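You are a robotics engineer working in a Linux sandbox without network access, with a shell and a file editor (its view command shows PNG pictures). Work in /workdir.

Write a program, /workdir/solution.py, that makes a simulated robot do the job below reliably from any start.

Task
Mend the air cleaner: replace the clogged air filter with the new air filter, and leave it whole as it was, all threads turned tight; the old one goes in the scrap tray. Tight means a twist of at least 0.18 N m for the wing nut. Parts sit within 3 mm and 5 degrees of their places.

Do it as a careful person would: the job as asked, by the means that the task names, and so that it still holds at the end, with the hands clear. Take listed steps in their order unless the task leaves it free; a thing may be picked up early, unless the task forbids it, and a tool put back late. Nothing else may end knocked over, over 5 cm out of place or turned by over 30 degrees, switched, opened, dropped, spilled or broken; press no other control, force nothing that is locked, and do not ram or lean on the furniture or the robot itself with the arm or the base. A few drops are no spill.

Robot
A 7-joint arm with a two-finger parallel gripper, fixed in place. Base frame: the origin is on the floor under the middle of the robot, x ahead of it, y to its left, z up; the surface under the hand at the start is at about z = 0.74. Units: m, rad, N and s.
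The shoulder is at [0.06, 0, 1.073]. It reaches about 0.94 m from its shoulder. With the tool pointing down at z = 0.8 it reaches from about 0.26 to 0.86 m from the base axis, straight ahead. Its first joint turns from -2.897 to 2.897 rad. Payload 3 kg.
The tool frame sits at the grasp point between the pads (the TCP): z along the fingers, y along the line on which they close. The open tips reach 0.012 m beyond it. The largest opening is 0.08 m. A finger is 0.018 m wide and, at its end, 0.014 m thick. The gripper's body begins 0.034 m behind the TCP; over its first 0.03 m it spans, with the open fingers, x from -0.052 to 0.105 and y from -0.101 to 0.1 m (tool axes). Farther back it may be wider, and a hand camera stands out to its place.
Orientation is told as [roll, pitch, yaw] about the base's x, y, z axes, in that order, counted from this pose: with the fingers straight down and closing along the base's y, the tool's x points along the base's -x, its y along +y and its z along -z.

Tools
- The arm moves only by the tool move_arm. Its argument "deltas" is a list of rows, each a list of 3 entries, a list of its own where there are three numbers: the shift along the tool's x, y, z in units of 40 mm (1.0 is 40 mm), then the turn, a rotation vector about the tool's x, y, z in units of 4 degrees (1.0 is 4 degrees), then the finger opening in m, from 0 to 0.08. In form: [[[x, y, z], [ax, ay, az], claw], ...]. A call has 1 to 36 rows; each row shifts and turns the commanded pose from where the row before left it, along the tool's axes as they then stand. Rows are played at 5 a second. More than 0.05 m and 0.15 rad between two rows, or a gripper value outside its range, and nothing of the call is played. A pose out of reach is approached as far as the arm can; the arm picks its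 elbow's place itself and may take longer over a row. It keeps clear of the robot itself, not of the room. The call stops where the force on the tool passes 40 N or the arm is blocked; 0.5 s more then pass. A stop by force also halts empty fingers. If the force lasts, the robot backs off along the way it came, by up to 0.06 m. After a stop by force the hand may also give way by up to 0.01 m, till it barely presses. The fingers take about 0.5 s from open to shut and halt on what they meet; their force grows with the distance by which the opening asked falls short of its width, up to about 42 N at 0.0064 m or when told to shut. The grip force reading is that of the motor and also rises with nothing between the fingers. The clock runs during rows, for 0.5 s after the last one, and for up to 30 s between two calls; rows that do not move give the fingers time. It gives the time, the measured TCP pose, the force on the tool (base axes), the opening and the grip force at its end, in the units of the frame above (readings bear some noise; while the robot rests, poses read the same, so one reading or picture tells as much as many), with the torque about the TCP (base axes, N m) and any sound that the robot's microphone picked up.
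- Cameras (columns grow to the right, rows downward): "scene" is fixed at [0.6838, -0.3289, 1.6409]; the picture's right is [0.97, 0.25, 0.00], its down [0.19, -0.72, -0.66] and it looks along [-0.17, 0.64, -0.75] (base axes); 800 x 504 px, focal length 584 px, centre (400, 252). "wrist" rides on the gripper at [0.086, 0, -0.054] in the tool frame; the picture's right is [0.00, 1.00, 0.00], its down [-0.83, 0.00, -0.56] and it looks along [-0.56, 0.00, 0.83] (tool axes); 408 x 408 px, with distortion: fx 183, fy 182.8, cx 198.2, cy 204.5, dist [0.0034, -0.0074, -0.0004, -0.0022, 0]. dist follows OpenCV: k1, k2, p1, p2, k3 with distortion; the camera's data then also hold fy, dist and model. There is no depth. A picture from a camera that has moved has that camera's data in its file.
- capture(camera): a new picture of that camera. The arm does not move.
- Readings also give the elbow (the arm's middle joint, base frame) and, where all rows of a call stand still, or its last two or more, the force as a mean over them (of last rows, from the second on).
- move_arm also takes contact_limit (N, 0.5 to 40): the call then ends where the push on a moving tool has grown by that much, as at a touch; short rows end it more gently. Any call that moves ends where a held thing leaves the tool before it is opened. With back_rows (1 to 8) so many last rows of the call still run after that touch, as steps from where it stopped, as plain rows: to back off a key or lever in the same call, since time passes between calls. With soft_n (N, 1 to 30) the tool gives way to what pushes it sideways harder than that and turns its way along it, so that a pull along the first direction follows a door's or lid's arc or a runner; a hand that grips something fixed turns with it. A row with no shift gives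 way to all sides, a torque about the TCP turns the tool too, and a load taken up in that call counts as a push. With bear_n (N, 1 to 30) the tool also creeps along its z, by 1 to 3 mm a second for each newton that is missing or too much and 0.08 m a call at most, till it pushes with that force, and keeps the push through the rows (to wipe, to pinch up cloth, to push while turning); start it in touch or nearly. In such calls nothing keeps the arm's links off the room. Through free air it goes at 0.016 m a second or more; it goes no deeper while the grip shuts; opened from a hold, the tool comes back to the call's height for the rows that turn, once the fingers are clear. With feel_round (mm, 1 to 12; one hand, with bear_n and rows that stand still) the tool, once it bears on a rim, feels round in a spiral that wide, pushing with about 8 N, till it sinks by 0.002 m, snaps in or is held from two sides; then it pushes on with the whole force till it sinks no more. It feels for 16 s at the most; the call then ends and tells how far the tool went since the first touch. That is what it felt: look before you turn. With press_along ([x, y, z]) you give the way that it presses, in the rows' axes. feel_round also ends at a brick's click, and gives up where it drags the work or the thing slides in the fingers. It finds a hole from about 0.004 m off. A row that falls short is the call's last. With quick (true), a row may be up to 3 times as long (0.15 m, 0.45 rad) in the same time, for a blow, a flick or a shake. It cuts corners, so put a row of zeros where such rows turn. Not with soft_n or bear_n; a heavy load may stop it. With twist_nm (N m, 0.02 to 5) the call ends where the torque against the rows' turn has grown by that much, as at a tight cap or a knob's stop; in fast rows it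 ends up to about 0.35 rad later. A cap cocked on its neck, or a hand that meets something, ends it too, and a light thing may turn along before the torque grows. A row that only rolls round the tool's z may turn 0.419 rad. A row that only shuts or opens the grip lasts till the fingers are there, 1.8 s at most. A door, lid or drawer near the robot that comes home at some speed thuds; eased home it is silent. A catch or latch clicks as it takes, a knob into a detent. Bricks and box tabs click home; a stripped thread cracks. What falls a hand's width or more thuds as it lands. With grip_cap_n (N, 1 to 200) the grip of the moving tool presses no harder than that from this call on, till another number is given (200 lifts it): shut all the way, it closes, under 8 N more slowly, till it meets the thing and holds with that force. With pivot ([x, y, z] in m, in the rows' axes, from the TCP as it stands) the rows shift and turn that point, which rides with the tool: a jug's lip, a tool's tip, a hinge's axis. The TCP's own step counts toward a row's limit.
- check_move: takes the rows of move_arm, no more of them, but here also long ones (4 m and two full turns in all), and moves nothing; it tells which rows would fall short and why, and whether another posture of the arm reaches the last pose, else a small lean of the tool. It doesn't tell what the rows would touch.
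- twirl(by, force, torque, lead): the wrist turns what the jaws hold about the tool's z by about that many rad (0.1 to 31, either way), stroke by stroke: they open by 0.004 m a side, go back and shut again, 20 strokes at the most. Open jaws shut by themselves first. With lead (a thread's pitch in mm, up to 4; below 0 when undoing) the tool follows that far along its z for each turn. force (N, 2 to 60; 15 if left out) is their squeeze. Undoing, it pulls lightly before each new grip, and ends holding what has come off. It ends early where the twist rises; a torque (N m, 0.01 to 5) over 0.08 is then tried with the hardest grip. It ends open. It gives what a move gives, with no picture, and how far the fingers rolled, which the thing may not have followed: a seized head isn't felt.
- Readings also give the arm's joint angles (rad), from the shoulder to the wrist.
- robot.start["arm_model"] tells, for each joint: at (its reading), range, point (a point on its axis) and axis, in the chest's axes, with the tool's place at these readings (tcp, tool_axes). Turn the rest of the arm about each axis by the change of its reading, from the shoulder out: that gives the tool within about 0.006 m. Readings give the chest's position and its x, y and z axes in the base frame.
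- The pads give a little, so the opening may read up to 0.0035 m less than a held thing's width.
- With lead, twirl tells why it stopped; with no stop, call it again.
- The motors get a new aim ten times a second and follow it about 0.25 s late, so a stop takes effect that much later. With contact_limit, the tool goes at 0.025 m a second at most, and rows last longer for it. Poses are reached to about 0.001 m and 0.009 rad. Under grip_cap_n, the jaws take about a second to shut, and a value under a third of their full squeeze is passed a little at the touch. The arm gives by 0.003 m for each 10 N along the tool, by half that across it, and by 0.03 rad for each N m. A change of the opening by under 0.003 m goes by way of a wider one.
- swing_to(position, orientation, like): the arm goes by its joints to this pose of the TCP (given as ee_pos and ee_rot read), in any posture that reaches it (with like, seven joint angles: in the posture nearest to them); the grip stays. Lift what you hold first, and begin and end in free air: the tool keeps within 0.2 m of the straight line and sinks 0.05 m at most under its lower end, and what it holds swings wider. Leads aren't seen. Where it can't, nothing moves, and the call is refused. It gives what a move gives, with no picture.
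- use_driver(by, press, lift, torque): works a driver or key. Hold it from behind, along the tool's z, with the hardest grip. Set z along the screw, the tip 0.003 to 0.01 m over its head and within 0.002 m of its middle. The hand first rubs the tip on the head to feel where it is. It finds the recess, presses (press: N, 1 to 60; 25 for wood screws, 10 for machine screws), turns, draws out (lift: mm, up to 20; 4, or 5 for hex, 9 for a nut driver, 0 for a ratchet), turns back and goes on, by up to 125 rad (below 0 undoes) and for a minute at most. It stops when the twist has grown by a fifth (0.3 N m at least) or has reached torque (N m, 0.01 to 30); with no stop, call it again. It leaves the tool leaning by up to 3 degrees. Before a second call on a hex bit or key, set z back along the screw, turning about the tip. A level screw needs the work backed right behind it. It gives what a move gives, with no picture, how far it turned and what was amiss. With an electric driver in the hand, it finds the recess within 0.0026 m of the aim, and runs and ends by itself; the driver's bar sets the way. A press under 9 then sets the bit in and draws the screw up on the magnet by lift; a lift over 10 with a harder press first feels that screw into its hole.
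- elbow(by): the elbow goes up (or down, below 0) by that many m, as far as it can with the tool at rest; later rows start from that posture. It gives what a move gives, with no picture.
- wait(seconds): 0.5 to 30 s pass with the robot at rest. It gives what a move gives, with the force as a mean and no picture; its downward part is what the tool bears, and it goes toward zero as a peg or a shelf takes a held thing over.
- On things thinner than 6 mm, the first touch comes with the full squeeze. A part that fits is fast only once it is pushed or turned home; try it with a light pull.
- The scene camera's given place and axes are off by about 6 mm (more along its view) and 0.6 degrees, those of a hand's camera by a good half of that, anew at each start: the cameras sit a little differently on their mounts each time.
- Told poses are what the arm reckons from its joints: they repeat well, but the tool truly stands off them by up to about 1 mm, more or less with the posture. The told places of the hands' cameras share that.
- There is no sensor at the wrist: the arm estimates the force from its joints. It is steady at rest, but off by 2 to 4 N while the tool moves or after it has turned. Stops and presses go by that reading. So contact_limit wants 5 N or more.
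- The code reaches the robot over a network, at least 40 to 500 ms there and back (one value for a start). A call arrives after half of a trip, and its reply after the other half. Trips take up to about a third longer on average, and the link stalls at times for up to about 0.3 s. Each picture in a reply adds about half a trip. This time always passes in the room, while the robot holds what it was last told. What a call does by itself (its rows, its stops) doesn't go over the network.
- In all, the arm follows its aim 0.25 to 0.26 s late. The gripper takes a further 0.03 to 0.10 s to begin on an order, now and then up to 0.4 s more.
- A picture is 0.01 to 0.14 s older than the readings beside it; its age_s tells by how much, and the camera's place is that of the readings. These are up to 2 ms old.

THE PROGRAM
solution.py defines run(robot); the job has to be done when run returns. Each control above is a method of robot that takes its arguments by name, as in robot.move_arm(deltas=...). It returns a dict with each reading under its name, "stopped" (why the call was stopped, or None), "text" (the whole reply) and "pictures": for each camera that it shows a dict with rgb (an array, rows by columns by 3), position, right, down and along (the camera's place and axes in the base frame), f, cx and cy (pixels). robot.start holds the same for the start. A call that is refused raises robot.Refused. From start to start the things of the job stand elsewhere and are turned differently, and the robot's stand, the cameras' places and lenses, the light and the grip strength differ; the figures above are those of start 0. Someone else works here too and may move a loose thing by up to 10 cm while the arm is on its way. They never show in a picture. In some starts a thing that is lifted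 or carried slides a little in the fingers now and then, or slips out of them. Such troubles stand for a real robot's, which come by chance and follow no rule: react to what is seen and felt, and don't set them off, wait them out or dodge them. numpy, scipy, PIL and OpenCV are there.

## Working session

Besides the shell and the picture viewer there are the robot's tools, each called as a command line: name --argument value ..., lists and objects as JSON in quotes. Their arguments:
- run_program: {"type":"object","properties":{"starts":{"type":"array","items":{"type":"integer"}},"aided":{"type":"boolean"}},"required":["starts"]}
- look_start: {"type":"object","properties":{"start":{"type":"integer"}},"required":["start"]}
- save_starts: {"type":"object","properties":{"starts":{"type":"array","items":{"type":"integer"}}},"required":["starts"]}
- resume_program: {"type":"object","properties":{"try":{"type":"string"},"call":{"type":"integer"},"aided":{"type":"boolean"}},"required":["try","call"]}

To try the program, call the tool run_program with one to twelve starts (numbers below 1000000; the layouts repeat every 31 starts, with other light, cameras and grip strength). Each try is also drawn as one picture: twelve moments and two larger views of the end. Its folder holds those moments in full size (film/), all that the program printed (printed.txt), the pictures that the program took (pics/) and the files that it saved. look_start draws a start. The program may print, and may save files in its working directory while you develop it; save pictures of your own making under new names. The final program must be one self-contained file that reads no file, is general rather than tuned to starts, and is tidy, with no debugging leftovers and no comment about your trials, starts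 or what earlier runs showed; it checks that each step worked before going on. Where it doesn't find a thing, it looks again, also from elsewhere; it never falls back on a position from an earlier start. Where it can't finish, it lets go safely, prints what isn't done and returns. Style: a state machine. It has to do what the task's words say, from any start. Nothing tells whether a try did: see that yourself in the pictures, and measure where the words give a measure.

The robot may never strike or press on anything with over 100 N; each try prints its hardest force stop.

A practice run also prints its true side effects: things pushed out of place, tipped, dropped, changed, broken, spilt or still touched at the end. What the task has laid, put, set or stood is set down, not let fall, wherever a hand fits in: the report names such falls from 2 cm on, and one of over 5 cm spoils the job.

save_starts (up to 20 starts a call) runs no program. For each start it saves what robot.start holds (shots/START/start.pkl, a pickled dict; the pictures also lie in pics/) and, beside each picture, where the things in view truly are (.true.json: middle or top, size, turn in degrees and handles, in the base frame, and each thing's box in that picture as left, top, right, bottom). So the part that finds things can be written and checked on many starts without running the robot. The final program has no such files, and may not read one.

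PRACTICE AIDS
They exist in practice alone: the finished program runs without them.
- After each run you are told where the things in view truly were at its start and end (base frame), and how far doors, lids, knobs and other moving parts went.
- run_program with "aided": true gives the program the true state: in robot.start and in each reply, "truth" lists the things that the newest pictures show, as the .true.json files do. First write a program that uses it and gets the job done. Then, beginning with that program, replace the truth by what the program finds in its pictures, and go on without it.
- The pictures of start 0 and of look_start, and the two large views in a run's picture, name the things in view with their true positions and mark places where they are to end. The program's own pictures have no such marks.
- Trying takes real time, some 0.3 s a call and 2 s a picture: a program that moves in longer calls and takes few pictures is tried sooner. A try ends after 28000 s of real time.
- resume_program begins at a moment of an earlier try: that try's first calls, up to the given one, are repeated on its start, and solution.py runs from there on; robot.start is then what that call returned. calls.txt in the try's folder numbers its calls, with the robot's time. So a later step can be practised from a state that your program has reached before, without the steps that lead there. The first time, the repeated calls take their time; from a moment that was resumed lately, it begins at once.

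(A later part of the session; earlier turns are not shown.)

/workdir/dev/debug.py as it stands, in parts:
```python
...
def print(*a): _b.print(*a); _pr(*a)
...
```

```bash
cd /workdir; grep -n -B8 -A3 "REFUSED" runs/040_start51/trace.txt | cut -c1-220; echo; grep -n -B4 -A4 "passed\|40 N" runs/040_start52/trace.txt | cut -c1-240; echo; grep -n -B8 -A8 "has slipped out" runs/040_start43/trace.txt | cut -c1-240
```

```text
424-   #312 t498 r8 {'twist_nm': 0.4} [0.2365, 0.6774, 0.9076] [0.009, 0.0, 0.714] F [-0.3, -0.3, 0.6] Mz 0.51 w 0.0125 q7 0.712 stopped in row 7: the torque grew by the amount asked; the commanded pose is now the measur
425-   #313 t500 r2 {'twist_nm': 0.4} [0.2363, 0.6782, 0.9077] [0.0, 0.002, 0.005] F [-1.4, -2.4, 1.1] Mz 0.07 w 0.0125 q7 1.372
426-   #314 t501 r1  [0.2362, 0.6782, 0.9077] [0.0, 0.002, 0.002] F [0.9, -0.1, 1.1] Mz 0.11 w 0.0495 q7 1.374
427-   #315 t503 r8  [0.2392, 0.6778, 0.907] [-0.001, 0.007, -3.114] F [-0.1, -1.1, -0.4] Mz -0.62 w 0.0495 q7 -1.553
428-   #316 t504 r1  [0.2384, 0.6782, 0.9078] [0.0, -0.002, -3.131] F [-0.9, -1.3, -0.7] Mz -0.58 w 0.0495 q7 -1.543
429-   #317 t505 r1 {'grip_cap_n': 60} [0.2387, 0.6784, 0.908] [0.0, -0.002, -3.131] F [-0.8, -0.5, -0.7] Mz -0.59 w 0.0125 q7 -1.543
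430-   #318 t508 r8 {'twist_nm': 0.4} [0.2364, 0.6767, 0.9075] [0.002, 0.005, 1.054] F [0.9, 0.8, 0.7] Mz 0.34 w 0.0125 q7 0.4 stopped in row 6: the torque grew by the amount asked; the commanded pose is now the measured
431-   #319 t509 r3 {'twist_nm': 0.4} [0.2358, 0.6778, 0.9075] [-0.002, 0.003, 0.216] F [-0.1, -0.3, 1.1] Mz 0.42 w 0.0125 q7 1.176 stopped in row 3: the torque grew by the amount asked; the commanded pose is now the mea
432:   REFUSED move_arm row 1 steps farther than a row can; nothing moved
433-While trying to tighten the wing nut: row 1 steps farther than a row can; nothing moved.
434-   #321 t510 r1  [0.2358, 0.6778, 0.9075] [-0.002, 0.003, 0.216] F [0.0, -0.1, 0.0] Mz 0.0 w 0.0286 q7 1.176
435-   #322 t512 r4  [0.2354, 0.6776, 0.9814] [-0.002, 0.003, 0.216] F [0.8, -1.2, 0.5] Mz -0.17 w 0.0286 q7 1.168

208-   #148 t255 r6  [0.3708, 0.3211, 0.8237] [0.0, 0.003, 0.775] F [-1.5, 0.8, 1.4] Mz 0.07 w 0.0715 q7 0.183
209-   #149 pic wrist new:[0.37, 0.321, 0.766]y72.0t0 air:[0.502, 0.405, 0.778]y-45.0t0 clogged:[0.534, 0.17, 0.77]y-45.0t0 scrap:[0.545, 0.186, 0.756]y90.0t0
210- follow <[0.3704 0.3207 0.74  ] yaw 19.0 tilt 0.0> (<[0.3701 0.3207 0.74  ] yaw 43.0 tilt 0.0>, 1.0000)
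211-   #150 t258 r8 {'contact_limit': 5.5} [0.3712, 0.3211, 0.7931] [0.002, 0.002, 0.775] F [0.5, 0.7, 1.0] Mz 0.08 w 0.0715 q7 0.246
212:   #151 t260 r1 {'grip_cap_n': 20} [0.3711, 0.3209, 0.7934] [0.002, 0.002, 0.775] F [0.4, -0.7, 4.8] Mz -0.11 w 0.0556 q7 0.244 stops so far: 1, the hardest at 40 N stopped in row 1: the force on the tool passed its limit at 40 N (the r
213:   #152 t261 r2  [0.3713, 0.3206, 0.8133] [0.004, 0.002, 0.775] F [0.2, 0.7, -1.8] Mz -0.24 w 0.0551 q7 0.202 stops so far: 1, the hardest at 40 N
214- lift(new filter, 0.0200) -> None <[0.0005 0.     0.0534] yaw 180.0 tilt 179.9> [0.0s]
215:   #153 t264 r14  [0.6122, 0.2051, 0.9748] [0.002, 0.002, 0.775] F [0.6, -0.2, -2.5] Mz -0.13 w 0.0551 q7 -0.379 stops so far: 1, the hardest at 40 N
216-   #154 pic wrist new:[0.611, 0.204, 0.947]y72.0t0 air:[0.502, 0.405, 0.778]y-45.0t0 wing:[0.71, 0.048, 0.75]y45.0t0 clogged:[0.534, 0.17, 0.77]y-45.0t0 scrap:[0.545, 0.186, 0.756]y90.0t0
217- check_hold() -> True <[0.0014 0.     0.0539] yaw -180.0 tilt 179.7> [0.1s]
218:   #155 t266 r1  [0.6122, 0.2059, 0.9673] [0.0, -0.008, 0.775] F [0.7, -0.3, -1.6] Mz 0.01 w 0.0551 q7 -0.377 stops so far: 1, the hardest at 40 N
219:   #156 t274 r35 {'contact_limit': 5.5} [0.6133, 0.206, 0.869] [0.0, -0.01, 0.775] F [-1.8, 1.0, 2.2] Mz 0.05 w 0.055 q7 -0.342 stops so far: 1, the hardest at 40 N stopped in row 35: the force on the tool changed by as much as was aske
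220- lower(<[0.6125 0.2059 0.8689] yaw -135.6 tilt 179.7>) -> 0.0001  [0.0s]
221:   #157 t275 r1  [0.6124, 0.2064, 0.8691] [0.0, -0.01, 0.775] F [-1.2, 0.6, 1.7] Mz -0.02 w 0.071 q7 -0.342 stops so far: 1, the hardest at 40 N
222:   #158 t276 r3  [0.6129, 0.2063, 0.9087] [0.0, -0.01, 0.775] F [-1.9, 0.1, -0.2] Mz -0.24 w 0.071 q7 -0.358 stops so far: 1, the hardest at 40 N
223- fit_new_filter() -> State.FIT_NEW_FILTER ========= [0.3s]
224:   #159 t278 r5  [0.6559, 0.2479, 0.9712] [0.002, 0.004, 0.775] F [-1.9, -0.1, 1.7] Mz -0.2 w 0.071 q7 -0.318 stops so far: 1, the hardest at 40 N
225-   #160 pic wrist new:[0.613, 0.205, 0.841]y72.0t0 air:[0.502, 0.405, 0.778]y-45.0t0 wing:[0.71, 0.048, 0.75]y45.0t0 clogged:[0.534, 0.17, 0.77]y-45.0t0 scrap:[0.545, 0.186, 0.756]y90.0t0
226- recognise (<[0.6131 0.2048 0.815 ] yaw 0.0 tilt 0.0>, 1.0000)
227- find_fitted(new filter) -> <[0.6131 0.2048 0.815 ] yaw 0.0 tilt 0.0>  [0.1s]
228- examine(new filter, [0.6126 0.2053 0.8411]) -> <[0.6131 0.2048 0.815 ] yaw 0.0 tilt 0.0>  [0.1s]
229- fit_new_filter() -> State.FIT_COVER ========= [0.1s]
230:   #161 t282 r10  [0.548, 0.4491, 0.9084] [-0.002, 0.004, 0.773] F [-3.6, 1.9, 1.1] Mz -0.13 w 0.071 q7 0.087 stops so far: 1, the hardest at 40 N
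231-   #162 pic wrist new:[0.613, 0.205, 0.841]y72.0t0 air:[0.502, 0.405, 0.778]y-45.0t0 scrap:[0.545, 0.186, 0.756]y90.0t0
232- sightings(cover) -> ((<[0.5027 0.4048 0.74  ] yaw -0.4 tilt 0.0>, 1.0000))  [0.0s]
233- examine(cover, [0.5048 0.407  0.7785]) -> <[0.5027 0.4048 0.74  ] yaw -0.4 tilt 0.0>  [0.1s]
234- choose(<generator object Hand.grasps at 0x7f1f1a038ca0>, (cover)) -> (<[0.5027 0.4048 0.814 ] yaw -135.6 tilt 180.0>, Grip(width=0.0455, height=0.074, squeeze=30, spins=(np.float64(0.0), n)  [0.1s]
235:   #163 t285 r5  [0.5027, 0.404, 0.8433] [-0.002, 0.004, 0.773] F [-1.4, 0.9, 1.4] Mz -0.07 w 0.0612 q7 0.11 stops so far: 1, the hardest at 40 N
236-   #164 pic wrist new:[0.613, 0.205, 0.841]y72.0t0 air:[0.502, 0.405, 0.778]y-45.0t0 scrap:[0.545, 0.186, 0.756]y90.0t0
237- follow <[0.5027 0.4048 0.74  ] yaw -0.4 tilt 0.0> (<[0.5022 0.4045 0.74  ] yaw -7.5 tilt 0.0>, 0.9290)
238:   #165 t288 r8 {'contact_limit': 5.5} [0.5034, 0.4044, 0.8135] [-0.002, 0.004, 0.773] F [-0.3, -0.5, 0.3] Mz 0.08 w 0.0612 q7 0.126 stops so far: 1, the hardest at 40 N
239:   #166 t289 r1 {'grip_cap_n': 30} [0.5032, 0.4043, 0.8134] [0.0, -0.004, 0.773] F [-1.2, -1.1, -0.1] Mz 0.06 w 0.0453 q7 0.124 stops so far: 1, the hardest at 40 N
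240:   #167 t291 r2  [0.5024, 0.4039, 0.8338] [0.002, -0.003, 0.775] F [0.2, 1.2, -3.9] Mz -0.17 w 0.0453 q7 0.112 stops so far: 1, the hardest at 40 N
241- lift(cover, 0.0200) -> None <[0.0003 0.     0.0734] yaw 180.0 tilt 179.8> [0.0s]
242:   #168 t294 r13  [0.6123, 0.2053, 0.9943] [0.002, -0.004, 0.773] F [-1.1, -0.4, -1.8] Mz 0.01 w 0.0453 q7 -0.387 stops so far: 1, the hardest at 40 N
243-   #169 pic wrist new:[0.613, 0.205, 0.841]y72.0t0 air:[0.612, 0.205, 0.959]y-45.0t0 wing:[0.71, 0.048, 0.75]y45.0t0 clogged:[0.534, 0.17, 0.77]y-45.0t0 scrap:[0.545, 0.186, 0.756]y90.0t0
244- check_hold() -> True <[0.001  0.     0.0736] yaw 180.0 tilt 179.4> [0.1s]
245:   #170 t295 r1  [0.6116, 0.2055, 0.986] [-0.002, -0.012, 0.775] F [0.4, 0.2, -1.2] Mz 0.1 w 0.0453 q7 -0.386 stops so far: 1, the hardest at 40 N
246:   #171 t303 r35 {'contact_limit': 5.5} [0.6132, 0.2061, 0.8885] [-0.002, -0.012, 0.775] F [1.1, 0.3, 2.1] Mz 0.12 w 0.0453 q7 -0.358 stops so far: 1, the hardest at 40 N stopped in row 34: the force on the tool changed by as much as wa
247- lower(<[0.6118 0.2053 0.8886] yaw -135.6 tilt 179.4>) -> -0.0001  [0.0s]
248:   #172 t304 r1  [0.6132, 0.206, 0.8885] [-0.002, -0.012, 0.773] F [1.4, 0.1, 2.0] Mz 0.08 w 0.0613 q7 -0.358 stops so far: 1, the hardest at 40 N
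249:   #173 t306 r3  [0.6126, 0.2058, 0.9277] [0.0, -0.012, 0.773] F [0.5, -0.2, -0.8] Mz -0.22 w 0.0613 q7 -0.37 stops so far: 1, the hardest at 40 N
250- fit_cover() -> State.FIT_COVER ========= [0.3s]
251:   #174 t308 r5  [0.6557, 0.2486, 0.9835] [-0.004, 0.002, 0.78] F [1.3, 0.9, 1.2] Mz -0.1 w 0.0613 q7 -0.326 stops so far: 1, the hardest at 40 N
252-   #175 pic wrist new:[0.613, 0.205, 0.841]y72.0t0 air:[0.613, 0.206, 0.854]y-45.0t0 wing:[0.71, 0.048, 0.75]y45.0t0 clogged:[0.534, 0.17, 0.77]y-45.0t0 scrap:[0.545, 0.186, 0.756]y90.0t0
253- recognise (<[0.6131 0.2053 0.8156] yaw 0.0 tilt 0.0>, 1.0000)
254- find_fitted(cover) -> <[0.6131 0.2053 0.8156] yaw 0.0 tilt 0.0>  [0.1s]
255- examine(cover, [0.6131 0.2059 0.8534]) -> <[0.6131 0.2053 0.8156] yaw 0.0 tilt 0.0>  [0.1s]
256- fit_cover() -> State.START_NUT ========= [0.1s]
257:   #176 t312 r13  [0.7527, 0.0896, 0.8002] [-0.002, 0.002, 0.773] F [-1.0, 1.3, 1.6] Mz -0.13 w 0.0613 q7 -0.586 stops so far: 1, the hardest at 40 N
258-   #177 pic wrist new:[0.613, 0.205, 0.841]y72.0t0 air:[0.613, 0.206, 0.854]y-45.0t0 wing:[0.71, 0.048, 0.75]y45.0t0 scrap:[0.545, 0.186, 0.756]y90.0t0
259- sightings(wing nut) -> ((<[0.7095 0.0471 0.74  ] yaw 44.7 tilt 0.0>, 1.0000))  [0.1s]
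260- examine(wing nut, [0.7097 0.0473 0.7505]) -> <[0.7095 0.0471 0.74  ] yaw 44.7 tilt 0.0>  [0.1s]
261- choose(<generator object Hand.grasps at 0x7f1f1a038ca0>, (wing nut)) -> (<[0.7095 0.0471 0.755 ] yaw -135.3 tilt 180.0>, Grip(width=0.0125, height=0.015, squeeze=60, spins=(0, 3.1415926535897)  [0.0s]
262:   #178 t314 r4  [0.7099, 0.0472, 0.7852] [-0.002, -0.004, 0.78] F [1.2, 0.5, 1.4] Mz -0.15 w 0.0283 q7 -0.644 stops so far: 1, the hardest at 40 N
263-   #179 pic wrist new:[0.613, 0.205, 0.841]y72.0t0 air:[0.613, 0.206, 0.854]y-45.0t0 wing:[0.71, 0.048, 0.75]y45.0t0 scrap:[0.545, 0.186, 0.756]y90.0t0
264- follow <[0.7095 0.0471 0.74  ] yaw 44.7 tilt 0.0> (<[0.7093 0.047  0.74  ] yaw 45.0 tilt 0.0>, 0.9634)
265:   #180 t317 r8 {'contact_limit': 5.5} [0.7096, 0.048, 0.7549] [0.0, -0.002, 0.78] F [-0.3, 0.0, -0.9] Mz 0.09 w 0.0283 q7 -0.639 stops so far: 1, the hardest at 40 N
266:   #181 t318 r1 {'grip_cap_n': 60} [0.7095, 0.048, 0.7549] [0.0, -0.002, 0.78] F [0.1, 0.0, -0.8] Mz 0.07 w 0.0124 q7 -0.639 stops so far: 1, the hardest at 40 N
267:   #182 t320 r2  [0.7095, 0.0479, 0.7746] [0.005, 0.0, 0.78] F [-0.7, 0.4, -2.4] Mz -0.15 w 0.0124 q7 -0.644 stops so far: 1, the hardest at 40 N
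268- lift(wing nut, 0.0200) -> None <[0.0007 0.     0.0149] yaw 180.0 tilt 179.9> [0.0s]
269:   #183 t324 r18  [0.6112, 0.2056, 0.9365] [0.002, -0.003, 2.346] F [0.8, -3.0, -1.9] Mz -0.15 w 0.0124 q7 -1.864 stops so far: 1, the hardest at 40 N
270- check_hold() -> True <[0.0007 0.     0.0149] yaw 180.0 tilt 179.9> [0.0s]
271:   #184 t325 r1  [0.6109, 0.2051, 0.9276] [0.004, -0.003, 2.346] F [-0.1, -1.0, -0.2] Mz 0.05 w 0.0124 q7 -1.857 stops so far: 1, the hardest at 40 N
272:   #185 t326 r1  [0.6111, 0.2051, 0.9278] [0.002, -0.003, 2.346] F [-0.1, -0.9, -0.1] Mz 0.04 w 0.0124 q7 -1.859 stops so far: 1, the hardest at 40 N
273:   #186 t327 r1  [0.6113, 0.2061, 0.9276] [0.004, -0.003, 2.346] F [-0.5, -1.1, -0.1] Mz 0.04 w 0.0124 q7 -1.855 stops so far: 1, the hardest at 40 N
274:   #187 t330 r7 {'contact_limit': 5.5} [0.6114, 0.2056, 0.9131] [-0.009, 0.0, 2.346] F [0.6, 1.1, 0.4] Mz -0.06 w 0.0124 q7 -1.847 stops so far: 1, the hardest at 40 N stopped in row 7: the force on the tool changed by as much as was as
275- lower(<[0.6112 0.2056 0.9129] yaw -45.6 tilt 179.9>) -> 0.0002  [0.0s]
276:   #188 t335 r16 {'bear_n': 4, 'twist_nm': 0.4} [0.6115, 0.2057, 0.9126] [-0.002, 0.0, -0.798] F [-1.4, 2.6, 3.7] Mz 0.16 w 0.0124 q7 1.147 stops so far: 1, the hardest at 40 N
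277:   #189 t336 r1  [0.6115, 0.2057, 0.9126] [-0.002, 0.0, -0.799] F [0.7, 3.4, -3.1] Mz 0.09 w 0.0124 q7 1.148 stops so far: 1, the hardest at 40 N
278:   #190 t337 r1 {'contact_limit': 15} [0.6115, 0.2057, 0.9126] [-0.002, 0.0, -0.798] F [-0.5, 0.0, -0.3] Mz -0.01 w 0.0124 q7 1.147 stops so far: 1, the hardest at 40 N
279:   #191 t338 r1  [0.6115, 0.2057, 0.9127] [-0.002, 0.0, -0.798] F [0.2, 0.1, 0.1] Mz 0.0 w 0.0504 q7 1.147 stops so far: 1, the hardest at 40 N
280:   #192 t341 r8  [0.6113, 0.2048, 0.9126] [0.005, -0.002, 2.356] F [1.6, -3.1, 1.3] Mz -0.31 w 0.0504 q7 -1.854 stops so far: 1, the hardest at 40 N
281:   #193 t342 r1 {'grip_cap_n': 60} [0.6117, 0.2055, 0.9127] [0.005, -0.004, 2.347] F [1.5, -2.3, 1.5] Mz -0.26 w 0.0124 q7 -1.847 stops so far: 1, the hardest at 40 N
282:   #194 t346 r16 {'bear_n': 4, 'twist_nm': 0.4} [0.6114, 0.2059, 0.9122] [0.002, -0.007, -0.799] F [-2.8, -0.8, 7.2] Mz 0.05 w 0.0124 q7 1.154 stops so far: 1, the hardest at 40 N
283:   #195 t347 r1  [0.6114, 0.2059, 0.9123] [0.002, -0.007, -0.799] F [-0.8, -0.3, 1.2] Mz -0.09 w 0.0124 q7 1.155 stops so far: 1, the hardest at 40 N
284:   #196 t348 r1 {'contact_limit': 15} [0.6114, 0.2059, 0.9123] [0.002, -0.007, -0.798] F [0.8, 2.5, 1.8] Mz -0.05 w 0.0124 q7 1.152 stops so far: 1, the hardest at 40 N
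285:   #197 t349 r1  [0.6112, 0.2058, 0.9109] [0.002, -0.007, -0.798] F [0.1, 0.6, 0.4] Mz 0.0 w 0.0504 q7 1.152 stops so far: 1, the hardest at 40 N
286:   #198 t352 r8  [0.6121, 0.2042, 0.9117] [0.0, -0.004, 2.353] F [0.7, -2.2, -1.1] Mz -0.1 w 0.0504 q7 -1.854 stops so far: 1, the hardest at 40 N
287:   #199 t353 r1 {'grip_cap_n': 60} [0.6122, 0.2049, 0.9112] [-0.002, -0.004, 2.344] F [2.5, -1.9, -0.3] Mz -0.08 w 0.0124 q7 -1.845 stops so far: 1, the hardest at 40 N
288:   #200 t354 r1  [0.6121, 0.2046, 0.912] [-0.002, -0.004, 2.344] F [0.6, -3.5, -0.7] Mz -0.04 w 0.0504 q7 -1.845 stops so far: 1, the hardest at 40 N
289:   #201 t356 r2  [0.612, 0.2044, 0.9517] [-0.002, -0.004, 2.344] F [1.2, -4.4, -2.5] Mz -0.23 w 0.0504 q7 -1.876 stops so far: 1, the hardest at 40 N
290- start_nut() -> State.TIGHTEN_NUT ========= [0.3s]
291:   #202 t359 r14  [0.6541, 0.2476, 0.9575] [0.0, 0.003, 0.775] F [1.2, -2.5, -0.4] Mz -0.07 w 0.0504 q7 -0.305 stops so far: 1, the hardest at 40 N
292-   #203 pic wrist new:[0.613, 0.205, 0.841]y72.0t0 air:[0.613, 0.206, 0.854]y-45.0t0 wing:[0.612, 0.206, 0.907]y134.0t0 clogged:[0.534, 0.17, 0.77]y-45.0t0 scrap:[0.545, 0.186, 0.756]y90.0t0
293- recognise (<[0.6107 0.205  0.897 ] yaw 134.2 tilt 0.0>, 0.9405)
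294- find_fitted(wing nut) -> <[0.6116 0.2051 0.897 ] yaw 134.2 tilt 0.0>  [0.0s]
295- examine(wing nut, [0.6116 0.2051 0.9075]) -> <[0.6116 0.2051 0.897 ] yaw 134.2 tilt 0.0>  [0.1s]
296:   #204 t364 r14  [0.6117, 0.2053, 0.9424] [0.0, 0.002, 2.347] F [2.4, -1.5, 0.7] Mz 0.0 w 0.0504 q7 -1.866 stops so far: 1, the hardest at 40 N
297:   #205 t366 r8 {'contact_limit': 5.5} [0.6116, 0.2056, 0.9115] [0.0, 0.002, 2.346] F [0.5, 0.2, -1.1] Mz 0.06 w 0.0504 q7 -1.84 stops so far: 1, the hardest at 40 N
298:   #206 t367 r1 {'grip_cap_n': 60} [0.6116, 0.2055, 0.9115] [0.0, 0.002, 2.339] F [0.3, 0.6, -1.2] Mz 0.04 w 0.0124 q7 -1.833 stops so far: 1, the hardest at 40 N
299:   #207 t370 r8 {'twist_nm': 0.4} [0.6115, 0.2057, 0.9111] [0.004, 0.004, -0.799] F [-1.3, 2.8, 2.5] Mz 0.08 w 0.0124 q7 1.141 stops so far: 1, the hardest at 40 N
300:   #208 t371 r1  [0.6115, 0.2056, 0.9112] [0.004, 0.004, -0.799] F [-0.6, 2.5, 2.5] Mz 0.08 w 0.0504 q7 1.141 stops so far: 1, the hardest at 40 N
301:   #209 t373 r8  [0.612, 0.2046, 0.9111] [0.0, -0.001, 2.354] F [-2.5, -0.8, 0.5] Mz -0.22 w 0.0504 q7 -1.852 stops so far: 1, the hardest at 40 N
302:   #210 t375 r1 {'grip_cap_n': 60} [0.6122, 0.2049, 0.9112] [0.0, -0.002, 2.346] F [-0.9, -0.4, 0.8] Mz -0.12 w 0.0124 q7 -1.845 stops so far: 1, the hardest at 40 N
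303:   #211 t377 r8 {'twist_nm': 0.4} [0.6112, 0.2061, 0.9108] [0.0, 0.002, -0.805] F [-1.3, 5.1, 3.4] Mz 0.26 w 0.0124 q7 1.152 stops so far: 1, the hardest at 40 N
304:   #212 t379 r1  [0.6111, 0.2061, 0.9108] [0.0, 0.002, -0.808] F [0.1, 3.2, 0.8] Mz 0.24 w 0.0504 q7 1.155 stops so far: 1, the hardest at 40 N
305:   #213 t381 r8  [0.6115, 0.2043, 0.91] [0.003, 0.004, 2.357] F [0.9, 2.0, -0.7] Mz 0.03 w 0.0504 q7 -1.845 stops so far: 1, the hardest at 40 N
306:   #214 t382 r1 {'grip_cap_n': 60} [0.612, 0.2052, 0.9101] [0.002, 0.005, 2.353] F [3.2, 3.8, -1.2] Mz -0.1 w 0.0124 q7 -1.84 stops so far: 1, the hardest at 40 N
307:   #215 t385 r8 {'twist_nm': 0.4} [0.6111, 0.2059, 0.9096] [0.002, 0.004, -0.801] F [-2.1, 5.1, 0.6] Mz 0.23 w 0.0124 q7 1.145 stops so far: 1, the hardest at 40 N
308:   #216 t387 r1  [0.6119, 0.2046, 0.91] [0.002, 0.004, -0.801] F [0.1, 2.1, 0.8] Mz 0.18 w 0.0504 q7 1.143 stops so far: 1, the hardest at 40 N
309:   #217 t389 r8  [0.6115, 0.2048, 0.9103] [0.005, 0.004, 2.353] F [0.2, -2.6, -0.7] Mz 0.11 w 0.0504 q7 -1.84 stops so far: 1, the hardest at 40 N
310:   #218 t390 r1 {'grip_cap_n': 60} [0.6118, 0.2051, 0.9104] [0.003, 0.004, 2.353] F [0.8, -0.5, -0.9] Mz -0.05 w 0.0124 q7 -1.84 stops so far: 1, the hardest at 40 N
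311:   #219 t393 r8 {'twist_nm': 0.4} [0.6111, 0.2059, 0.91] [0.002, 0.002, -0.803] F [-0.7, 7.1, 2.6] Mz 0.37 w 0.0124 q7 1.15 stops so far: 1, the hardest at 40 N
312:   #220 t395 r1  [0.612, 0.2046, 0.9099] [0.002, 0.002, -0.796] F [-0.2, 4.0, 2.6] Mz 0.23 w 0.0504 q7 1.14 stops so far: 1, the hardest at 40 N
313:   #221 t397 r8  [0.6115, 0.2047, 0.9097] [0.004, 0.002, 2.353] F [1.9, -0.5, 1.8] Mz -0.01 w 0.0504 q7 -1.841 stops so far: 1, the hardest at 40 N
314:   #222 t398 r1 {'grip_cap_n': 60} [0.6122, 0.205, 0.9096] [0.003, 0.002, 2.346] F [1.2, 0.7, 1.7] Mz 0.09 w 0.0124 q7 -1.834 stops so far: 1, the hardest at 40 N
315:   #223 t401 r8 {'twist_nm': 0.4} [0.6109, 0.206, 0.9091] [0.002, 0.0, -0.801] F [-2.2, 6.7, 1.0] Mz 0.23 w 0.0124 q7 1.148 stops so far: 1, the hardest at 40 N
316:   #224 t402 r1  [0.612, 0.2044, 0.9087] [0.002, 0.002, -0.803] F [0.2, 3.7, 0.2] Mz 0.22 w 0.0504 q7 1.147 stops so far: 1, the hardest at 40 N
317:   #225 t405 r8  [0.6117, 0.2041, 0.9092] [0.005, -0.002, 2.353] F [-0.3, 2.6, -0.4] Mz 0.02 w 0.0504 q7 -1.843 stops so far: 1, the hardest at 40 N
318:   #226 t406 r1 {'grip_cap_n': 60} [0.6122, 0.2051, 0.909] [0.003, -0.002, 2.344] F [1.9, 3.2, 0.0] Mz -0.06 w 0.0124 q7 -1.838 stops so far: 1, the hardest at 40 N
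319:   #227 t409 r8 {'twist_nm': 0.4} [0.6108, 0.2061, 0.9086] [0.005, -0.004, -0.801] F [-1.7, 4.1, 1.1] Mz 0.15 w 0.0124 q7 1.154 stops so far: 1, the hardest at 40 N
320:   #228 t410 r1  [0.6116, 0.2047, 0.9088] [0.006, -0.003, -0.794] F [0.4, 3.4, 1.2] Mz 0.17 w 0.0504 q7 1.143 stops so far: 1, the hardest at 40 N
321:   #229 t413 r8  [0.6117, 0.2041, 0.909] [-0.002, 0.002, 2.351] F [2.2, -0.5, -0.5] Mz -0.08 w 0.0504 q7 -1.841 stops so far: 1, the hardest at 40 N
322:   #230 t414 r1 {'grip_cap_n': 60} [0.6119, 0.205, 0.9082] [0.0, 0.002, 2.347] F [4.2, 0.2, 0.5] Mz 0.05 w 0.0124 q7 -1.834 stops so far: 1, the hardest at 40 N
323:   #231 t416 r8 {'twist_nm': 0.4} [0.611, 0.206, 0.9077] [0.002, 0.002, -0.803] F [-3.2, 6.5, -0.9] Mz 0.23 w 0.0124 q7 1.148 stops so far: 1, the hardest at 40 N
324:   #232 t417 r1  [0.612, 0.2047, 0.9079] [0.002, 0.002, -0.803] F [-1.8, 3.3, -1.3] Mz 0.18 w 0.0504 q7 1.147 stops so far: 1, the hardest at 40 N
325:   #233 t420 r8  [0.6112, 0.2048, 0.908] [0.007, 0.002, 2.354] F [-1.8, 1.5, -1.7] Mz 0.0 w 0.0504 q7 -1.84 stops so far: 1, the hardest at 40 N
326:   #234 t421 r1 {'grip_cap_n': 60} [0.612, 0.205, 0.9077] [0.007, 0.0, 2.347] F [1.1, 2.0, -1.8] Mz 0.05 w 0.0124 q7 -1.834 stops so far: 1, the hardest at 40 N
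327:   #235 t424 r8 {'twist_nm': 0.4} [0.6111, 0.2059, 0.9073] [0.002, 0.006, -0.803] F [-2.6, 4.7, 1.1] Mz 0.14 w 0.0124 q7 1.145 stops so far: 1, the hardest at 40 N
328:   #236 t425 r1  [0.6118, 0.2046, 0.9076] [0.002, 0.005, -0.794] F [0.1, 3.8, 0.9] Mz 0.16 w 0.0504 q7 1.136 stops so far: 1, the hardest at 40 N
329:   #237 t427 r8  [0.6118, 0.2042, 0.9087] [0.0, 0.005, 2.353] F [-0.1, -0.9, 0.6] Mz -0.14 w 0.0504 q7 -1.838 stops so far: 1, the hardest at 40 N
330:   #238 t429 r1 {'grip_cap_n': 60} [0.612, 0.2052, 0.9083] [-0.002, 0.006, 2.344] F [2.0, 1.4, 0.3] Mz 0.03 w 0.0124 q7 -1.829 stops so far: 1, the hardest at 40 N
331:   #239 t431 r8 {'twist_nm': 0.4} [0.6112, 0.2061, 0.9078] [0.0, 0.003, -0.803] F [-2.5, 6.1, 2.1] Mz 0.19 w 0.0124 q7 1.148 stops so far: 1, the hardest at 40 N
332:   #240 t432 r1  [0.6115, 0.2041, 0.9083] [0.002, 0.004, -0.801] F [-0.6, 3.2, 1.0] Mz 0.14 w 0.0504 q7 1.143 stops so far: 1, the hardest at 40 N
333:   #241 t435 r8  [0.6116, 0.2046, 0.9064] [0.004, 0.005, 2.357] F [0.1, 1.3, 2.4] Mz 0.03 w 0.0504 q7 -1.838 stops so far: 1, the hardest at 40 N
334:   #242 t436 r1 {'grip_cap_n': 60} [0.612, 0.2052, 0.9065] [0.002, 0.003, 2.347] F [1.2, 1.1, 1.7] Mz -0.05 w 0.0124 q7 -1.831 stops so far: 1, the hardest at 40 N
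335:   #243 t438 r8 {'twist_nm': 0.4} [0.6115, 0.2057, 0.9063] [0.0, 0.002, -0.801] F [-3.3, 5.3, -0.3] Mz 0.17 w 0.0124 q7 1.147 stops so far: 1, the hardest at 40 N
336:   #244 t440 r1  [0.6119, 0.2045, 0.9062] [0.0, 0.002, -0.801] F [-2.2, 3.7, -0.4] Mz 0.07 w 0.0504 q7 1.145 stops so far: 1, the hardest at 40 N
337:   #245 t442 r8  [0.6118, 0.2045, 0.9068] [0.002, 0.005, 2.353] F [-0.7, 0.7, -0.4] Mz -0.1 w 0.0504 q7 -1.836 stops so far: 1, the hardest at 40 N
338:   #246 t443 r1 {'grip_cap_n': 60} [0.6121, 0.205, 0.9068] [0.0, 0.004, 2.346] F [1.4, 2.3, -1.2] Mz -0.09 w 0.0124 q7 -1.829 stops so far: 1, the hardest at 40 N
339:   #247 t445 r8 {'twist_nm': 0.4} [0.6113, 0.205, 0.9068] [0.006, -0.002, 1.105] F [-1.9, -0.1, -0.2] Mz 0.07 w 0.0141 q7 -0.668 stops so far: 1, the hardest at 40 N stopped in row 4: the torque grew by the amount asked; the commanded p
340:   #248 t446 r1 {'grip_cap_n': 60} [0.6113, 0.205, 0.9068] [0.004, -0.002, 1.105] F [-2.3, -1.2, -0.2] Mz 0.04 w 0.014 q7 -0.667 stops so far: 1, the hardest at 40 N
341:   #249 t448 r3  [0.6113, 0.2052, 0.9067] [0.001, -0.004, 1.0] F [0.8, -0.7, 0.2] Mz 0.33 w 0.0143 q7 -0.565 stops so far: 1, the hardest at 40 N
342:   #250 t449 r0 {'seconds': 0.5} [0.6114, 0.2052, 0.9067] [0.002, -0.002, 0.995] F [0.8, 0.3, 0.3] Mz 0.17 w 0.0143 q7 -0.562 stops so far: 1, the hardest at 40 N
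343:   #251 t450 r1  [0.6113, 0.2052, 0.9066] [0.002, -0.002, 0.986] F [1.3, 0.3, 0.0] Mz 0.02 w 0.0503 q7 -0.553 stops so far: 1, the hardest at 40 N
344:   #252 t452 r0 {'seconds': 0.5} [0.6114, 0.2052, 0.9066] [0.002, -0.002, 0.986] F [1.3, 0.1, 0.1] Mz 0.02 w 0.0503 q7 -0.553 stops so far: 1, the hardest at 40 N
345:   #253 t453 r1 {'grip_cap_n': 60} [0.6114, 0.2052, 0.9067] [0.002, -0.002, 0.993] F [1.2, 0.4, 0.6] Mz 0.17 w 0.0143 q7 -0.559 stops so far: 1, the hardest at 40 N
346:   #254 t454 r3  [0.6114, 0.2053, 0.9067] [0.003, 0.0, 0.888] F [-3.4, 0.6, 1.5] Mz 0.62 w 0.0144 q7 -0.461 stops so far: 1, the hardest at 40 N
347:   #255 t456 r0 {'seconds': 0.5} [0.6114, 0.2053, 0.9067] [0.003, 0.0, 0.883] F [-3.5, 0.7, 0.9] Mz 0.51 w 0.0144 q7 -0.456 stops so far: 1, the hardest at 40 N
348:   #256 t457 r1  [0.6124, 0.2052, 0.9066] [-0.005, -0.003, 0.866] F [-1.9, 0.8, -0.1] Mz 0.1 w 0.0504 q7 -0.433 stops so far: 1, the hardest at 40 N
349:   #257 t458 r0 {'seconds': 0.5} [0.6124, 0.2053, 0.9067] [-0.005, -0.003, 0.866] F [-2.3, 0.8, -0.1] Mz 0.14 w 0.0504 q7 -0.433 stops so far: 1, the hardest at 40 N
350:   #258 t459 r1 {'grip_cap_n': 60} [0.6116, 0.2058, 0.9066] [-0.004, -0.002, 0.878] F [-4.6, 1.9, -0.2] Mz 0.44 w 0.0145 q7 -0.443 stops so far: 1, the hardest at 40 N
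351:   #259 t461 r3  [0.6116, 0.2058, 0.9066] [0.0, 0.0, 0.77] F [-3.0, 2.9, 1.5] Mz 0.63 w 0.0146 q7 -0.344 stops so far: 1, the hardest at 40 N
352:   #260 t462 r0 {'seconds': 0.5} [0.6116, 0.2058, 0.9066] [0.0, 0.0, 0.762] F [-4.2, 2.6, 0.5] Mz 0.41 w 0.0146 q7 -0.337 stops so far: 1, the hardest at 40 N
353:   #261 t464 r1  [0.6116, 0.2058, 0.9066] [0.0, 0.0, 0.761] F [-1.5, -0.3, 0.1] Mz -0.07 w 0.0495 q7 -0.337 stops so far: 1, the hardest at 40 N
354:   #262 t465 r0 {'seconds': 0.5} [0.6116, 0.2058, 0.9065] [0.0, 0.0, 0.761] F [-1.4, -0.1, 0.1] Mz -0.04 w 0.0495 q7 -0.337 stops so far: 1, the hardest at 40 N
355:   #263 t466 r1 {'grip_cap_n': 60} [0.6116, 0.2057, 0.9066] [0.0, 0.0, 0.77] F [-1.8, -0.7, 0.3] Mz 0.25 w 0.0145 q7 -0.344 stops so far: 1, the hardest at 40 N
356:   #264 t468 r3  [0.6116, 0.2057, 0.9066] [0.0, 0.0, 0.653] F [0.4, 5.2, 0.1] Mz 0.98 w 0.0146 q7 -0.232 stops so far: 1, the hardest at 40 N
357:   #265 t469 r0 {'seconds': 0.5} [0.6116, 0.2057, 0.9065] [0.0, 0.0, 0.646] F [-0.7, 4.2, 0.0] Mz 0.74 w 0.0147 q7 -0.225 stops so far: 1, the hardest at 40 N
358:   #266 t470 r1  [0.6122, 0.2044, 0.9064] [0.0, 0.0, 0.627] F [0.0, 1.2, 0.2] Mz 0.0 w 0.0497 q7 -0.211 stops so far: 1, the hardest at 40 N
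359:   #267 t471 r0 {'seconds': 0.5} [0.6121, 0.2044, 0.9064] [0.0, 0.0, 0.627] F [0.4, 1.2, 0.2] Mz -0.01 w 0.0497 q7 -0.211 stops so far: 1, the hardest at 40 N
360:   #268 t472 r1  [0.6121, 0.2044, 0.9064] [0.0, 0.0, 0.627] F [0.6, 0.9, 0.0] Mz 0.0 w 0.0497 q7 -0.211 stops so far: 1, the hardest at 40 N
361:   #269 t474 r2  [0.6121, 0.2045, 0.9466] [0.0, 0.0, 0.628] F [0.6, 0.9, -0.8] Mz 0.03 w 0.0497 q7 -0.225 stops so far: 1, the hardest at 40 N
362-The wing nut holds a twist of 0.75 N m.
363- tighten_nut() -> State.INSPECT ========= [0.3s]
364:   #270 t475 r4  [0.6541, 0.2468, 0.9528] [0.002, 0.003, 0.772] F [0.2, -0.2, 1.5] Mz -0.03 w 0.0497 q7 -0.309 stops so far: 1, the hardest at 40 N
365-   #271 pic wrist new:[0.613, 0.205, 0.841]y72.0t0 air:[0.613, 0.206, 0.853]y-45.0t0 wing:[0.612, 0.206, 0.902]y69.0t0 clogged:[0.534, 0.17, 0.77]y-45.0t0 scrap:[0.545, 0.186, 0.756]y90.0t0
366- recognise (<[0.6112 0.2044 0.892 ] yaw 68.4 tilt 0.0>, 0.9059)
367- find_fitted(wing nut) -> <[0.6116 0.2051 0.892 ] yaw 68.4 tilt 0.0>  [0.1s]
368- examine(wing nut, [0.6116 0.2051 0.9025]) -> <[0.6116 0.2051 0.892 ] yaw 68.4 tilt 0.0>  [0.1s]
369:   #272 t479 r10  [0.5621, 0.1558, 1.0999] [0.002, -0.004, 0.771] F [-0.6, 1.2, 0.9] Mz 0.08 w 0.0497 q7 -0.487 stops so far: 1, the hardest at 40 N
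370-   #273 pic wrist new:[0.613, 0.205, 0.841]y72.0t0 air:[0.613, 0.206, 0.853]y-45.0t0 wing:[0.612, 0.206, 0.902]y69.0t0 clogged:[0.534, 0.17, 0.77]y-45.0t0 scrap:[0.545, 0.186, 0.756]y90.0t0
371- search(TRAY_PATTERN) -> (<[0.5475 0.1864 0.74  ] yaw 90.2 tilt 0.0>, 0.6918)  [0.3s]
372- search(TRAY_PATTERN) -> (<[0.5475 0.1864 0.74  ] yaw 90.2 tilt 0.0>, 0.6918)  [0.3s]
373:   #274 t482 r7  [0.578, 0.2131, 0.9606] [0.0, -0.002, 0.771] F [0.1, 1.5, 0.2] Mz -0.05 w 0.0497 q7 -0.344 stops so far: 1, the hardest at 40 N
374-   #275 pic wrist new:[0.613, 0.205, 0.841]y72.0t0 air:[0.613, 0.206, 0.853]y-45.0t0 wing:[0.612, 0.206, 0.902]y69.0t0 clogged:[0.534, 0.17, 0.77]y-45.0t0 scrap:[0.545, 0.186, 0.756]y90.0t0
375- sightings(clogged filter) -> ((<[0.5349 0.1707 0.744 ] yaw 10.8 tilt 0.0>, 1.0000))  [0.0s]
376- examine(clogged filter, [0.535  0.1708 0.77  ]) -> <[0.5349 0.1707 0.744 ] yaw 10.8 tilt 0.0>  [0.1s]
377:   #276 t485 r7  [0.5616, 0.1555, 1.0999] [-0.002, 0.002, 0.773] F [0.3, -0.2, 2.5] Mz -0.05 w 0.0497 q7 -0.483 stops so far: 1, the hardest at 40 N
378-   #277 pic wrist new:[0.613, 0.205, 0.841]y72.0t0 air:[0.613, 0.206, 0.853]y-45.0t0 wing:[0.612, 0.206, 0.902]y69.0t0 clogged:[0.534, 0.17, 0.77]y-45.0t0 scrap:[0.545, 0.186, 0.756]y90.0t0
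379- search(TRAY_PATTERN) -> (<[0.5475 0.1864 0.74  ] yaw 89.7 tilt 0.0>, 0.6845)  [0.3s]
380- inspect() -> State.DONE ========= [1.2s]
381-The air cleaner is mended.

112-   #98 t139 r3 {'contact_limit': 8} [0.1369, 0.6287, 0.9259] [-0.003, 0.002, -3.116] F [0.3, 0.1, -0.6] Mz -0.04 w 0.0126 q7 -1.433
113-   #99 t140 r1  [0.1372, 0.6284, 0.9358] [-0.002, 0.002, -3.116] F [-1.0, 1.7, -0.5] Mz 0.01 w 0.0126 q7 -1.442
114- lift(wing nut, 0.0100) -> None <[-0.0005  0.      0.0158] yaw 180.0 tilt 180.0> [0.0s]
115- choose(<generator object Hand.placings at 0x7f00a1de4f40>) -> (<[-0.023   0.6068  0.7558] yaw -89.0 tilt 180.0>, Grip(width=0.0125, height=0.015, squeeze=60, spins=(0, 3.1415926535897)  [0.2s]
116-   #100 t144 r15  [-0.0243, 0.6376, 0.8706] [-0.002, 0.0, 1.59] F [0.6, 0.5, 1.2] Mz 0.08 w 0.0126 q7 0.34
117-   #101 pic wrist new:[0.123, 0.507, 0.766]y41.0t0 air:[0.137, 0.628, 0.854]y0.0t0 wing:[-0.024, 0.639, 0.865]y91.0t0 scrap:[0.397, 0.653, 0.756]y0.0t0
118- check_hold() -> True <[-0.0005  0.      0.0158] yaw 180.0 tilt 180.0> [0.0s]
119-   #102 t146 r5  [-0.0229, 0.6069, 0.7813] [0.003, -0.002, 1.59] F [-1.6, -0.8, -1.2] Mz 0.1 w 0.0 q7 0.41
120:While trying to take off the wing nut: the wing nut has slipped out.
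121-   #103 t147 r1  [-0.0229, 0.6066, 0.7811] [0.003, -0.002, 1.59] F [-1.5, -0.4, -1.8] Mz 0.11 w 0.0159 q7 0.41
122-   #104 t149 r10  [-0.0224, 0.6067, 0.9812] [0.003, -0.004, 1.59] F [1.4, 1.0, -2.2] Mz 0.03 w 0.0159 q7 0.258
123-   #105 t152 r10  [0.1375, 0.5576, 1.1003] [0.002, 0.002, 1.583] F [1.1, -0.1, -0.3] Mz 0.02 w 0.0159 q7 -0.141
124-   #106 pic wrist new:[0.123, 0.507, 0.766]y41.0t0 air:[0.137, 0.628, 0.854]y0.0t0 wing:[-0.023, 0.609, 0.75]y91.0t0 scrap:[0.397, 0.653, 0.756]y0.0t0
125- sightings(wing nut) -> ((<[-0.0233  0.6111  0.74  ] yaw 82.9 tilt 0.0>, 0.6286), (<[0.0432 0.4423 0.7468] yaw -38.7 tilt 90.0>, 0.3611))  [0.3s]
126-   #107 t156 r16  [-0.0246, 0.6708, 0.7998] [-0.004, 0.0, 1.59] F [0.3, -0.4, 0.0] Mz 0.15 w 0.0159 q7 0.365
127-   #108 pic wrist new:[0.123, 0.507, 0.766]y41.0t0 air:[0.137, 0.628, 0.854]y0.0t0 wing:[-0.023, 0.609, 0.75]y91.0t0 scrap:[0.397, 0.653, 0.756]y0.0t0
128- sightings(wing nut) -> ((<[-0.0231  0.6086  0.74  ] yaw 91.3 tilt 0.0>, 1.0000))  [0.0s]
```

```bash
cd /workdir; ls shots | tr '\n' ' '; cat > dev/t28.py <<'E'
import pickle,sys,glob,numpy as np
np.set_printoptions(precision=2,suppress=True,linewidth=200)
rows=[]
for d in glob.glob('/workdir/shots/*'):
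    o=pickle.load(open(d+'/start.pkl','rb')); rows.append((int(d.split('/')[-1]),o))
for d in glob.glob('/workdir/runs/040*'):
    o=pickle.load(open(d+'/log.pkl','rb'))[0][2]; rows.append((int(d.split('start')[-1]),o))
for n,o in sorted(rows,key=lambda r:(r[0]%31,r[0])):
    p=np.array(o['ee_pos']); print(n%31,n,p,'r %.2f b %.2f'%(np.hypot(p[0]-.06,p[1]),np.arctan2(p[1],p[0]-.06)),o['ee_rot'][2],np.array(o['joint angles']))
E
python dev/t28.py
```

```text
0 1 10 11 12 13 14 15 16 17 18 19 2 20 21 22 23 24 25 26 27 28 29 3 30 4 5 6 7 8 9 0 0 [0.49 0.08 1.1 ] r 0.44 b 0.18 -0.005 [ 0.16 -0.34  0.02  2.35  0.01  1.13  0.18]
1 1 [0.39 0.4  1.14] r 0.52 b 0.88 0.0 [ 0.85 -0.13  0.02  2.03  0.    1.24  0.88]
2 2 [0.33 0.23 1.17] r 0.35 b 0.70 0.002 [ 0.65 -0.65  0.04  2.42  0.02  1.38  0.68]
3 3 [0.29 0.31 1.18] r 0.39 b 0.93 0.0 [ 0.95 -0.53 -0.02  2.33 -0.01  1.35  0.94]
4 4 [0.34 0.38 1.12] r 0.47 b 0.94 0.0 [ 0.92 -0.28  0.02  2.23  0.01  1.19  0.94]
5 5 [0.3  0.38 1.1 ] r 0.45 b 1.00 0.002 [ 1.29 -0.33 -0.26  2.33 -0.09  1.14  1.07]
6 6 [0.49 0.24 1.12] r 0.49 b 0.50 0.0 [ 0.5  -0.19  0.    2.17  0.    1.16  0.5 ]
7 7 [0.46 0.02 1.16] r 0.40 b 0.04 -0.002 [ 0.02 -0.52  0.02  2.35  0.01  1.3   0.04]
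8 8 [-0.17  0.45  1.16] r 0.51 b 2.04 0.0 [ 2.03 -0.16  0.01  2.02  0.    1.29  2.04]
9 9 [0.16 0.41 1.11] r 0.42 b 1.32 0.003 [ 1.31 -0.42  0.01  2.39  0.01  1.17  1.32]
10 10 [ 0.25 -0.45  1.17] r 0.49 b -1.16 0.002 [-1.13 -0.24 -0.03  2.09 -0.01  1.29 -1.15]
11 11 [0.39 0.13 1.19] r 0.36 b 0.37 0.0 [ 0.28 -0.64  0.07  2.37  0.04  1.42  0.33]
12 12 [0.3  0.47 1.11] r 0.53 b 1.10 0.0 [ 1.07 -0.08  0.03  2.06  0.    1.16  1.1 ]
12 43 [0.31 0.37 1.13] r 0.45 b 0.98 -0.003 [ 0.96 -0.34  0.02  2.28  0.01  1.2   0.98]
13 13 [-0.03  0.39  1.15] r 0.40 b 1.79 0.0 [ 1.16 -0.6   0.51  2.36  0.29  1.33  1.52]
13 44 [0.51 0.22 1.14] r 0.51 b 0.46 0.0 [ 0.44 -0.17  0.01  2.08  0.    1.23  0.46]
14 14 [0.05 0.51 1.12] r 0.51 b 1.60 0.0 [ 1.03 -0.18  0.53  2.12  0.1   1.18  1.52]
14 45 [-0.15  0.36  1.18] r 0.42 b 2.09 0.0 [ 1.1  -0.68  0.76  2.23  0.45  1.45  1.68]
15 15 [0.4  0.19 1.18] r 0.39 b 0.51 0.002 [ 0.43 -0.54  0.06  2.33  0.03  1.35  0.47]
15 46 [0.28 0.35 1.17] r 0.41 b 1.02 0.0 [ 1.15 -0.48 -0.11  2.3  -0.05  1.31  1.06]
16 16 [0.41 0.18 1.09] r 0.40 b 0.47 0.0 [ 0.47 -0.48  0.    2.51  0.    1.11  0.47]
16 47 [0.12 0.53 1.1 ] r 0.54 b 1.46 0.002 [ 1.42 -0.05  0.04  2.06  0.    1.13  1.46]
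17 17 [0.39 0.32 1.14] r 0.46 b 0.76 0.002 [ 0.73 -0.32  0.03  2.23  0.01  1.23  0.75]
17 48 [0.4  0.04 1.17] r 0.34 b 0.13 0.0 [ 0.08 -0.7   0.04  2.46  0.03  1.38  0.1 ]
18 18 [-0.01  0.5   1.17] r 0.50 b 1.71 0.0 [ 0.64 -0.35  0.94  2.02  0.29  1.34  1.48]
18 49 [0.3  0.47 1.18] r 0.53 b 1.10 0.0 [ 1.09 -0.11  0.    1.93 -0.    1.32  1.1 ]
19 19 [0.15 0.34 1.18] r 0.36 b 1.31 0.0 [ 1.25 -0.65  0.05  2.4   0.03  1.39  1.28]
19 50 [0.35 0.34 1.1 ] r 0.44 b 0.87 0.0 [ 0.86 -0.34  0.01  2.35  0.    1.13  0.86]
20 20 [-0.06  0.49  1.18] r 0.51 b 1.82 0.0 [ 0.87 -0.28  0.84  1.97  0.21  1.36  1.65]
20 51 [0.28 0.39 1.12] r 0.45 b 1.06 0.0 [ 1.33 -0.33 -0.24  2.28 -0.09  1.19  1.13]
21 21 [0.39 0.12 1.1 ] r 0.35 b 0.36 0.0 [ 0.33 -0.64  0.03  2.59  0.02  1.19  0.34]
21 52 [0.51 0.19 1.14] r 0.49 b 0.40 0.0 [ 0.39 -0.23  0.01  2.15  0.    1.22  0.4 ]
22 22 [0.46 0.24 1.12] r 0.47 b 0.54 0.0 [ 0.52 -0.28  0.02  2.26  0.01  1.16  0.54]
22 53 [-0.16  0.46  1.09] r 0.51 b 2.02 0.002 [ 1.65 -0.14  0.35  2.17  0.05  1.1   1.98]
23 23 [ 0.37 -0.22  1.14] r 0.37 b -0.62 0.0 [-0.52 -0.58 -0.08  2.44 -0.05  1.28 -0.58]
23 54 [-0.1  -0.41  1.11] r 0.44 b -1.95 0.002 [-1.93 -0.35 -0.02  2.33 -0.01  1.16 -1.94]
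24 24 [0.37 0.17 1.17] r 0.35 b 0.51 0.002 [ 0.44 -0.65  0.06  2.42  0.04  1.37  0.48]
25 25 [0.35 0.44 1.09] r 0.52 b 0.99 -0.002 [ 0.98 -0.08  0.01  2.11  0.    1.11  0.99]
26 26 [0.4  0.11 1.09] r 0.36 b 0.30 0.0 [ 0.28 -0.62  0.02  2.6   0.01  1.16  0.29]
27 27 [0.1  0.37 1.16] r 0.37 b 1.45 0.0 [ 1.34 -0.61  0.09  2.41  0.06  1.34  1.4 ]
28 28 [0.37 0.32 1.13] r 0.44 b 0.81 0.0 [ 0.79 -0.36  0.01  2.3   0.    1.21  0.8 ]
29 29 [0.19 0.41 1.1 ] r 0.43 b 1.26 0.0 [ 1.24 -0.36  0.02  2.38  0.01  1.12  1.25]
30 30 [0.1  0.48 1.16] r 0.48 b 1.49 -0.002 [ 1.19 -0.26  0.28  2.1   0.07  1.28  1.44]
```

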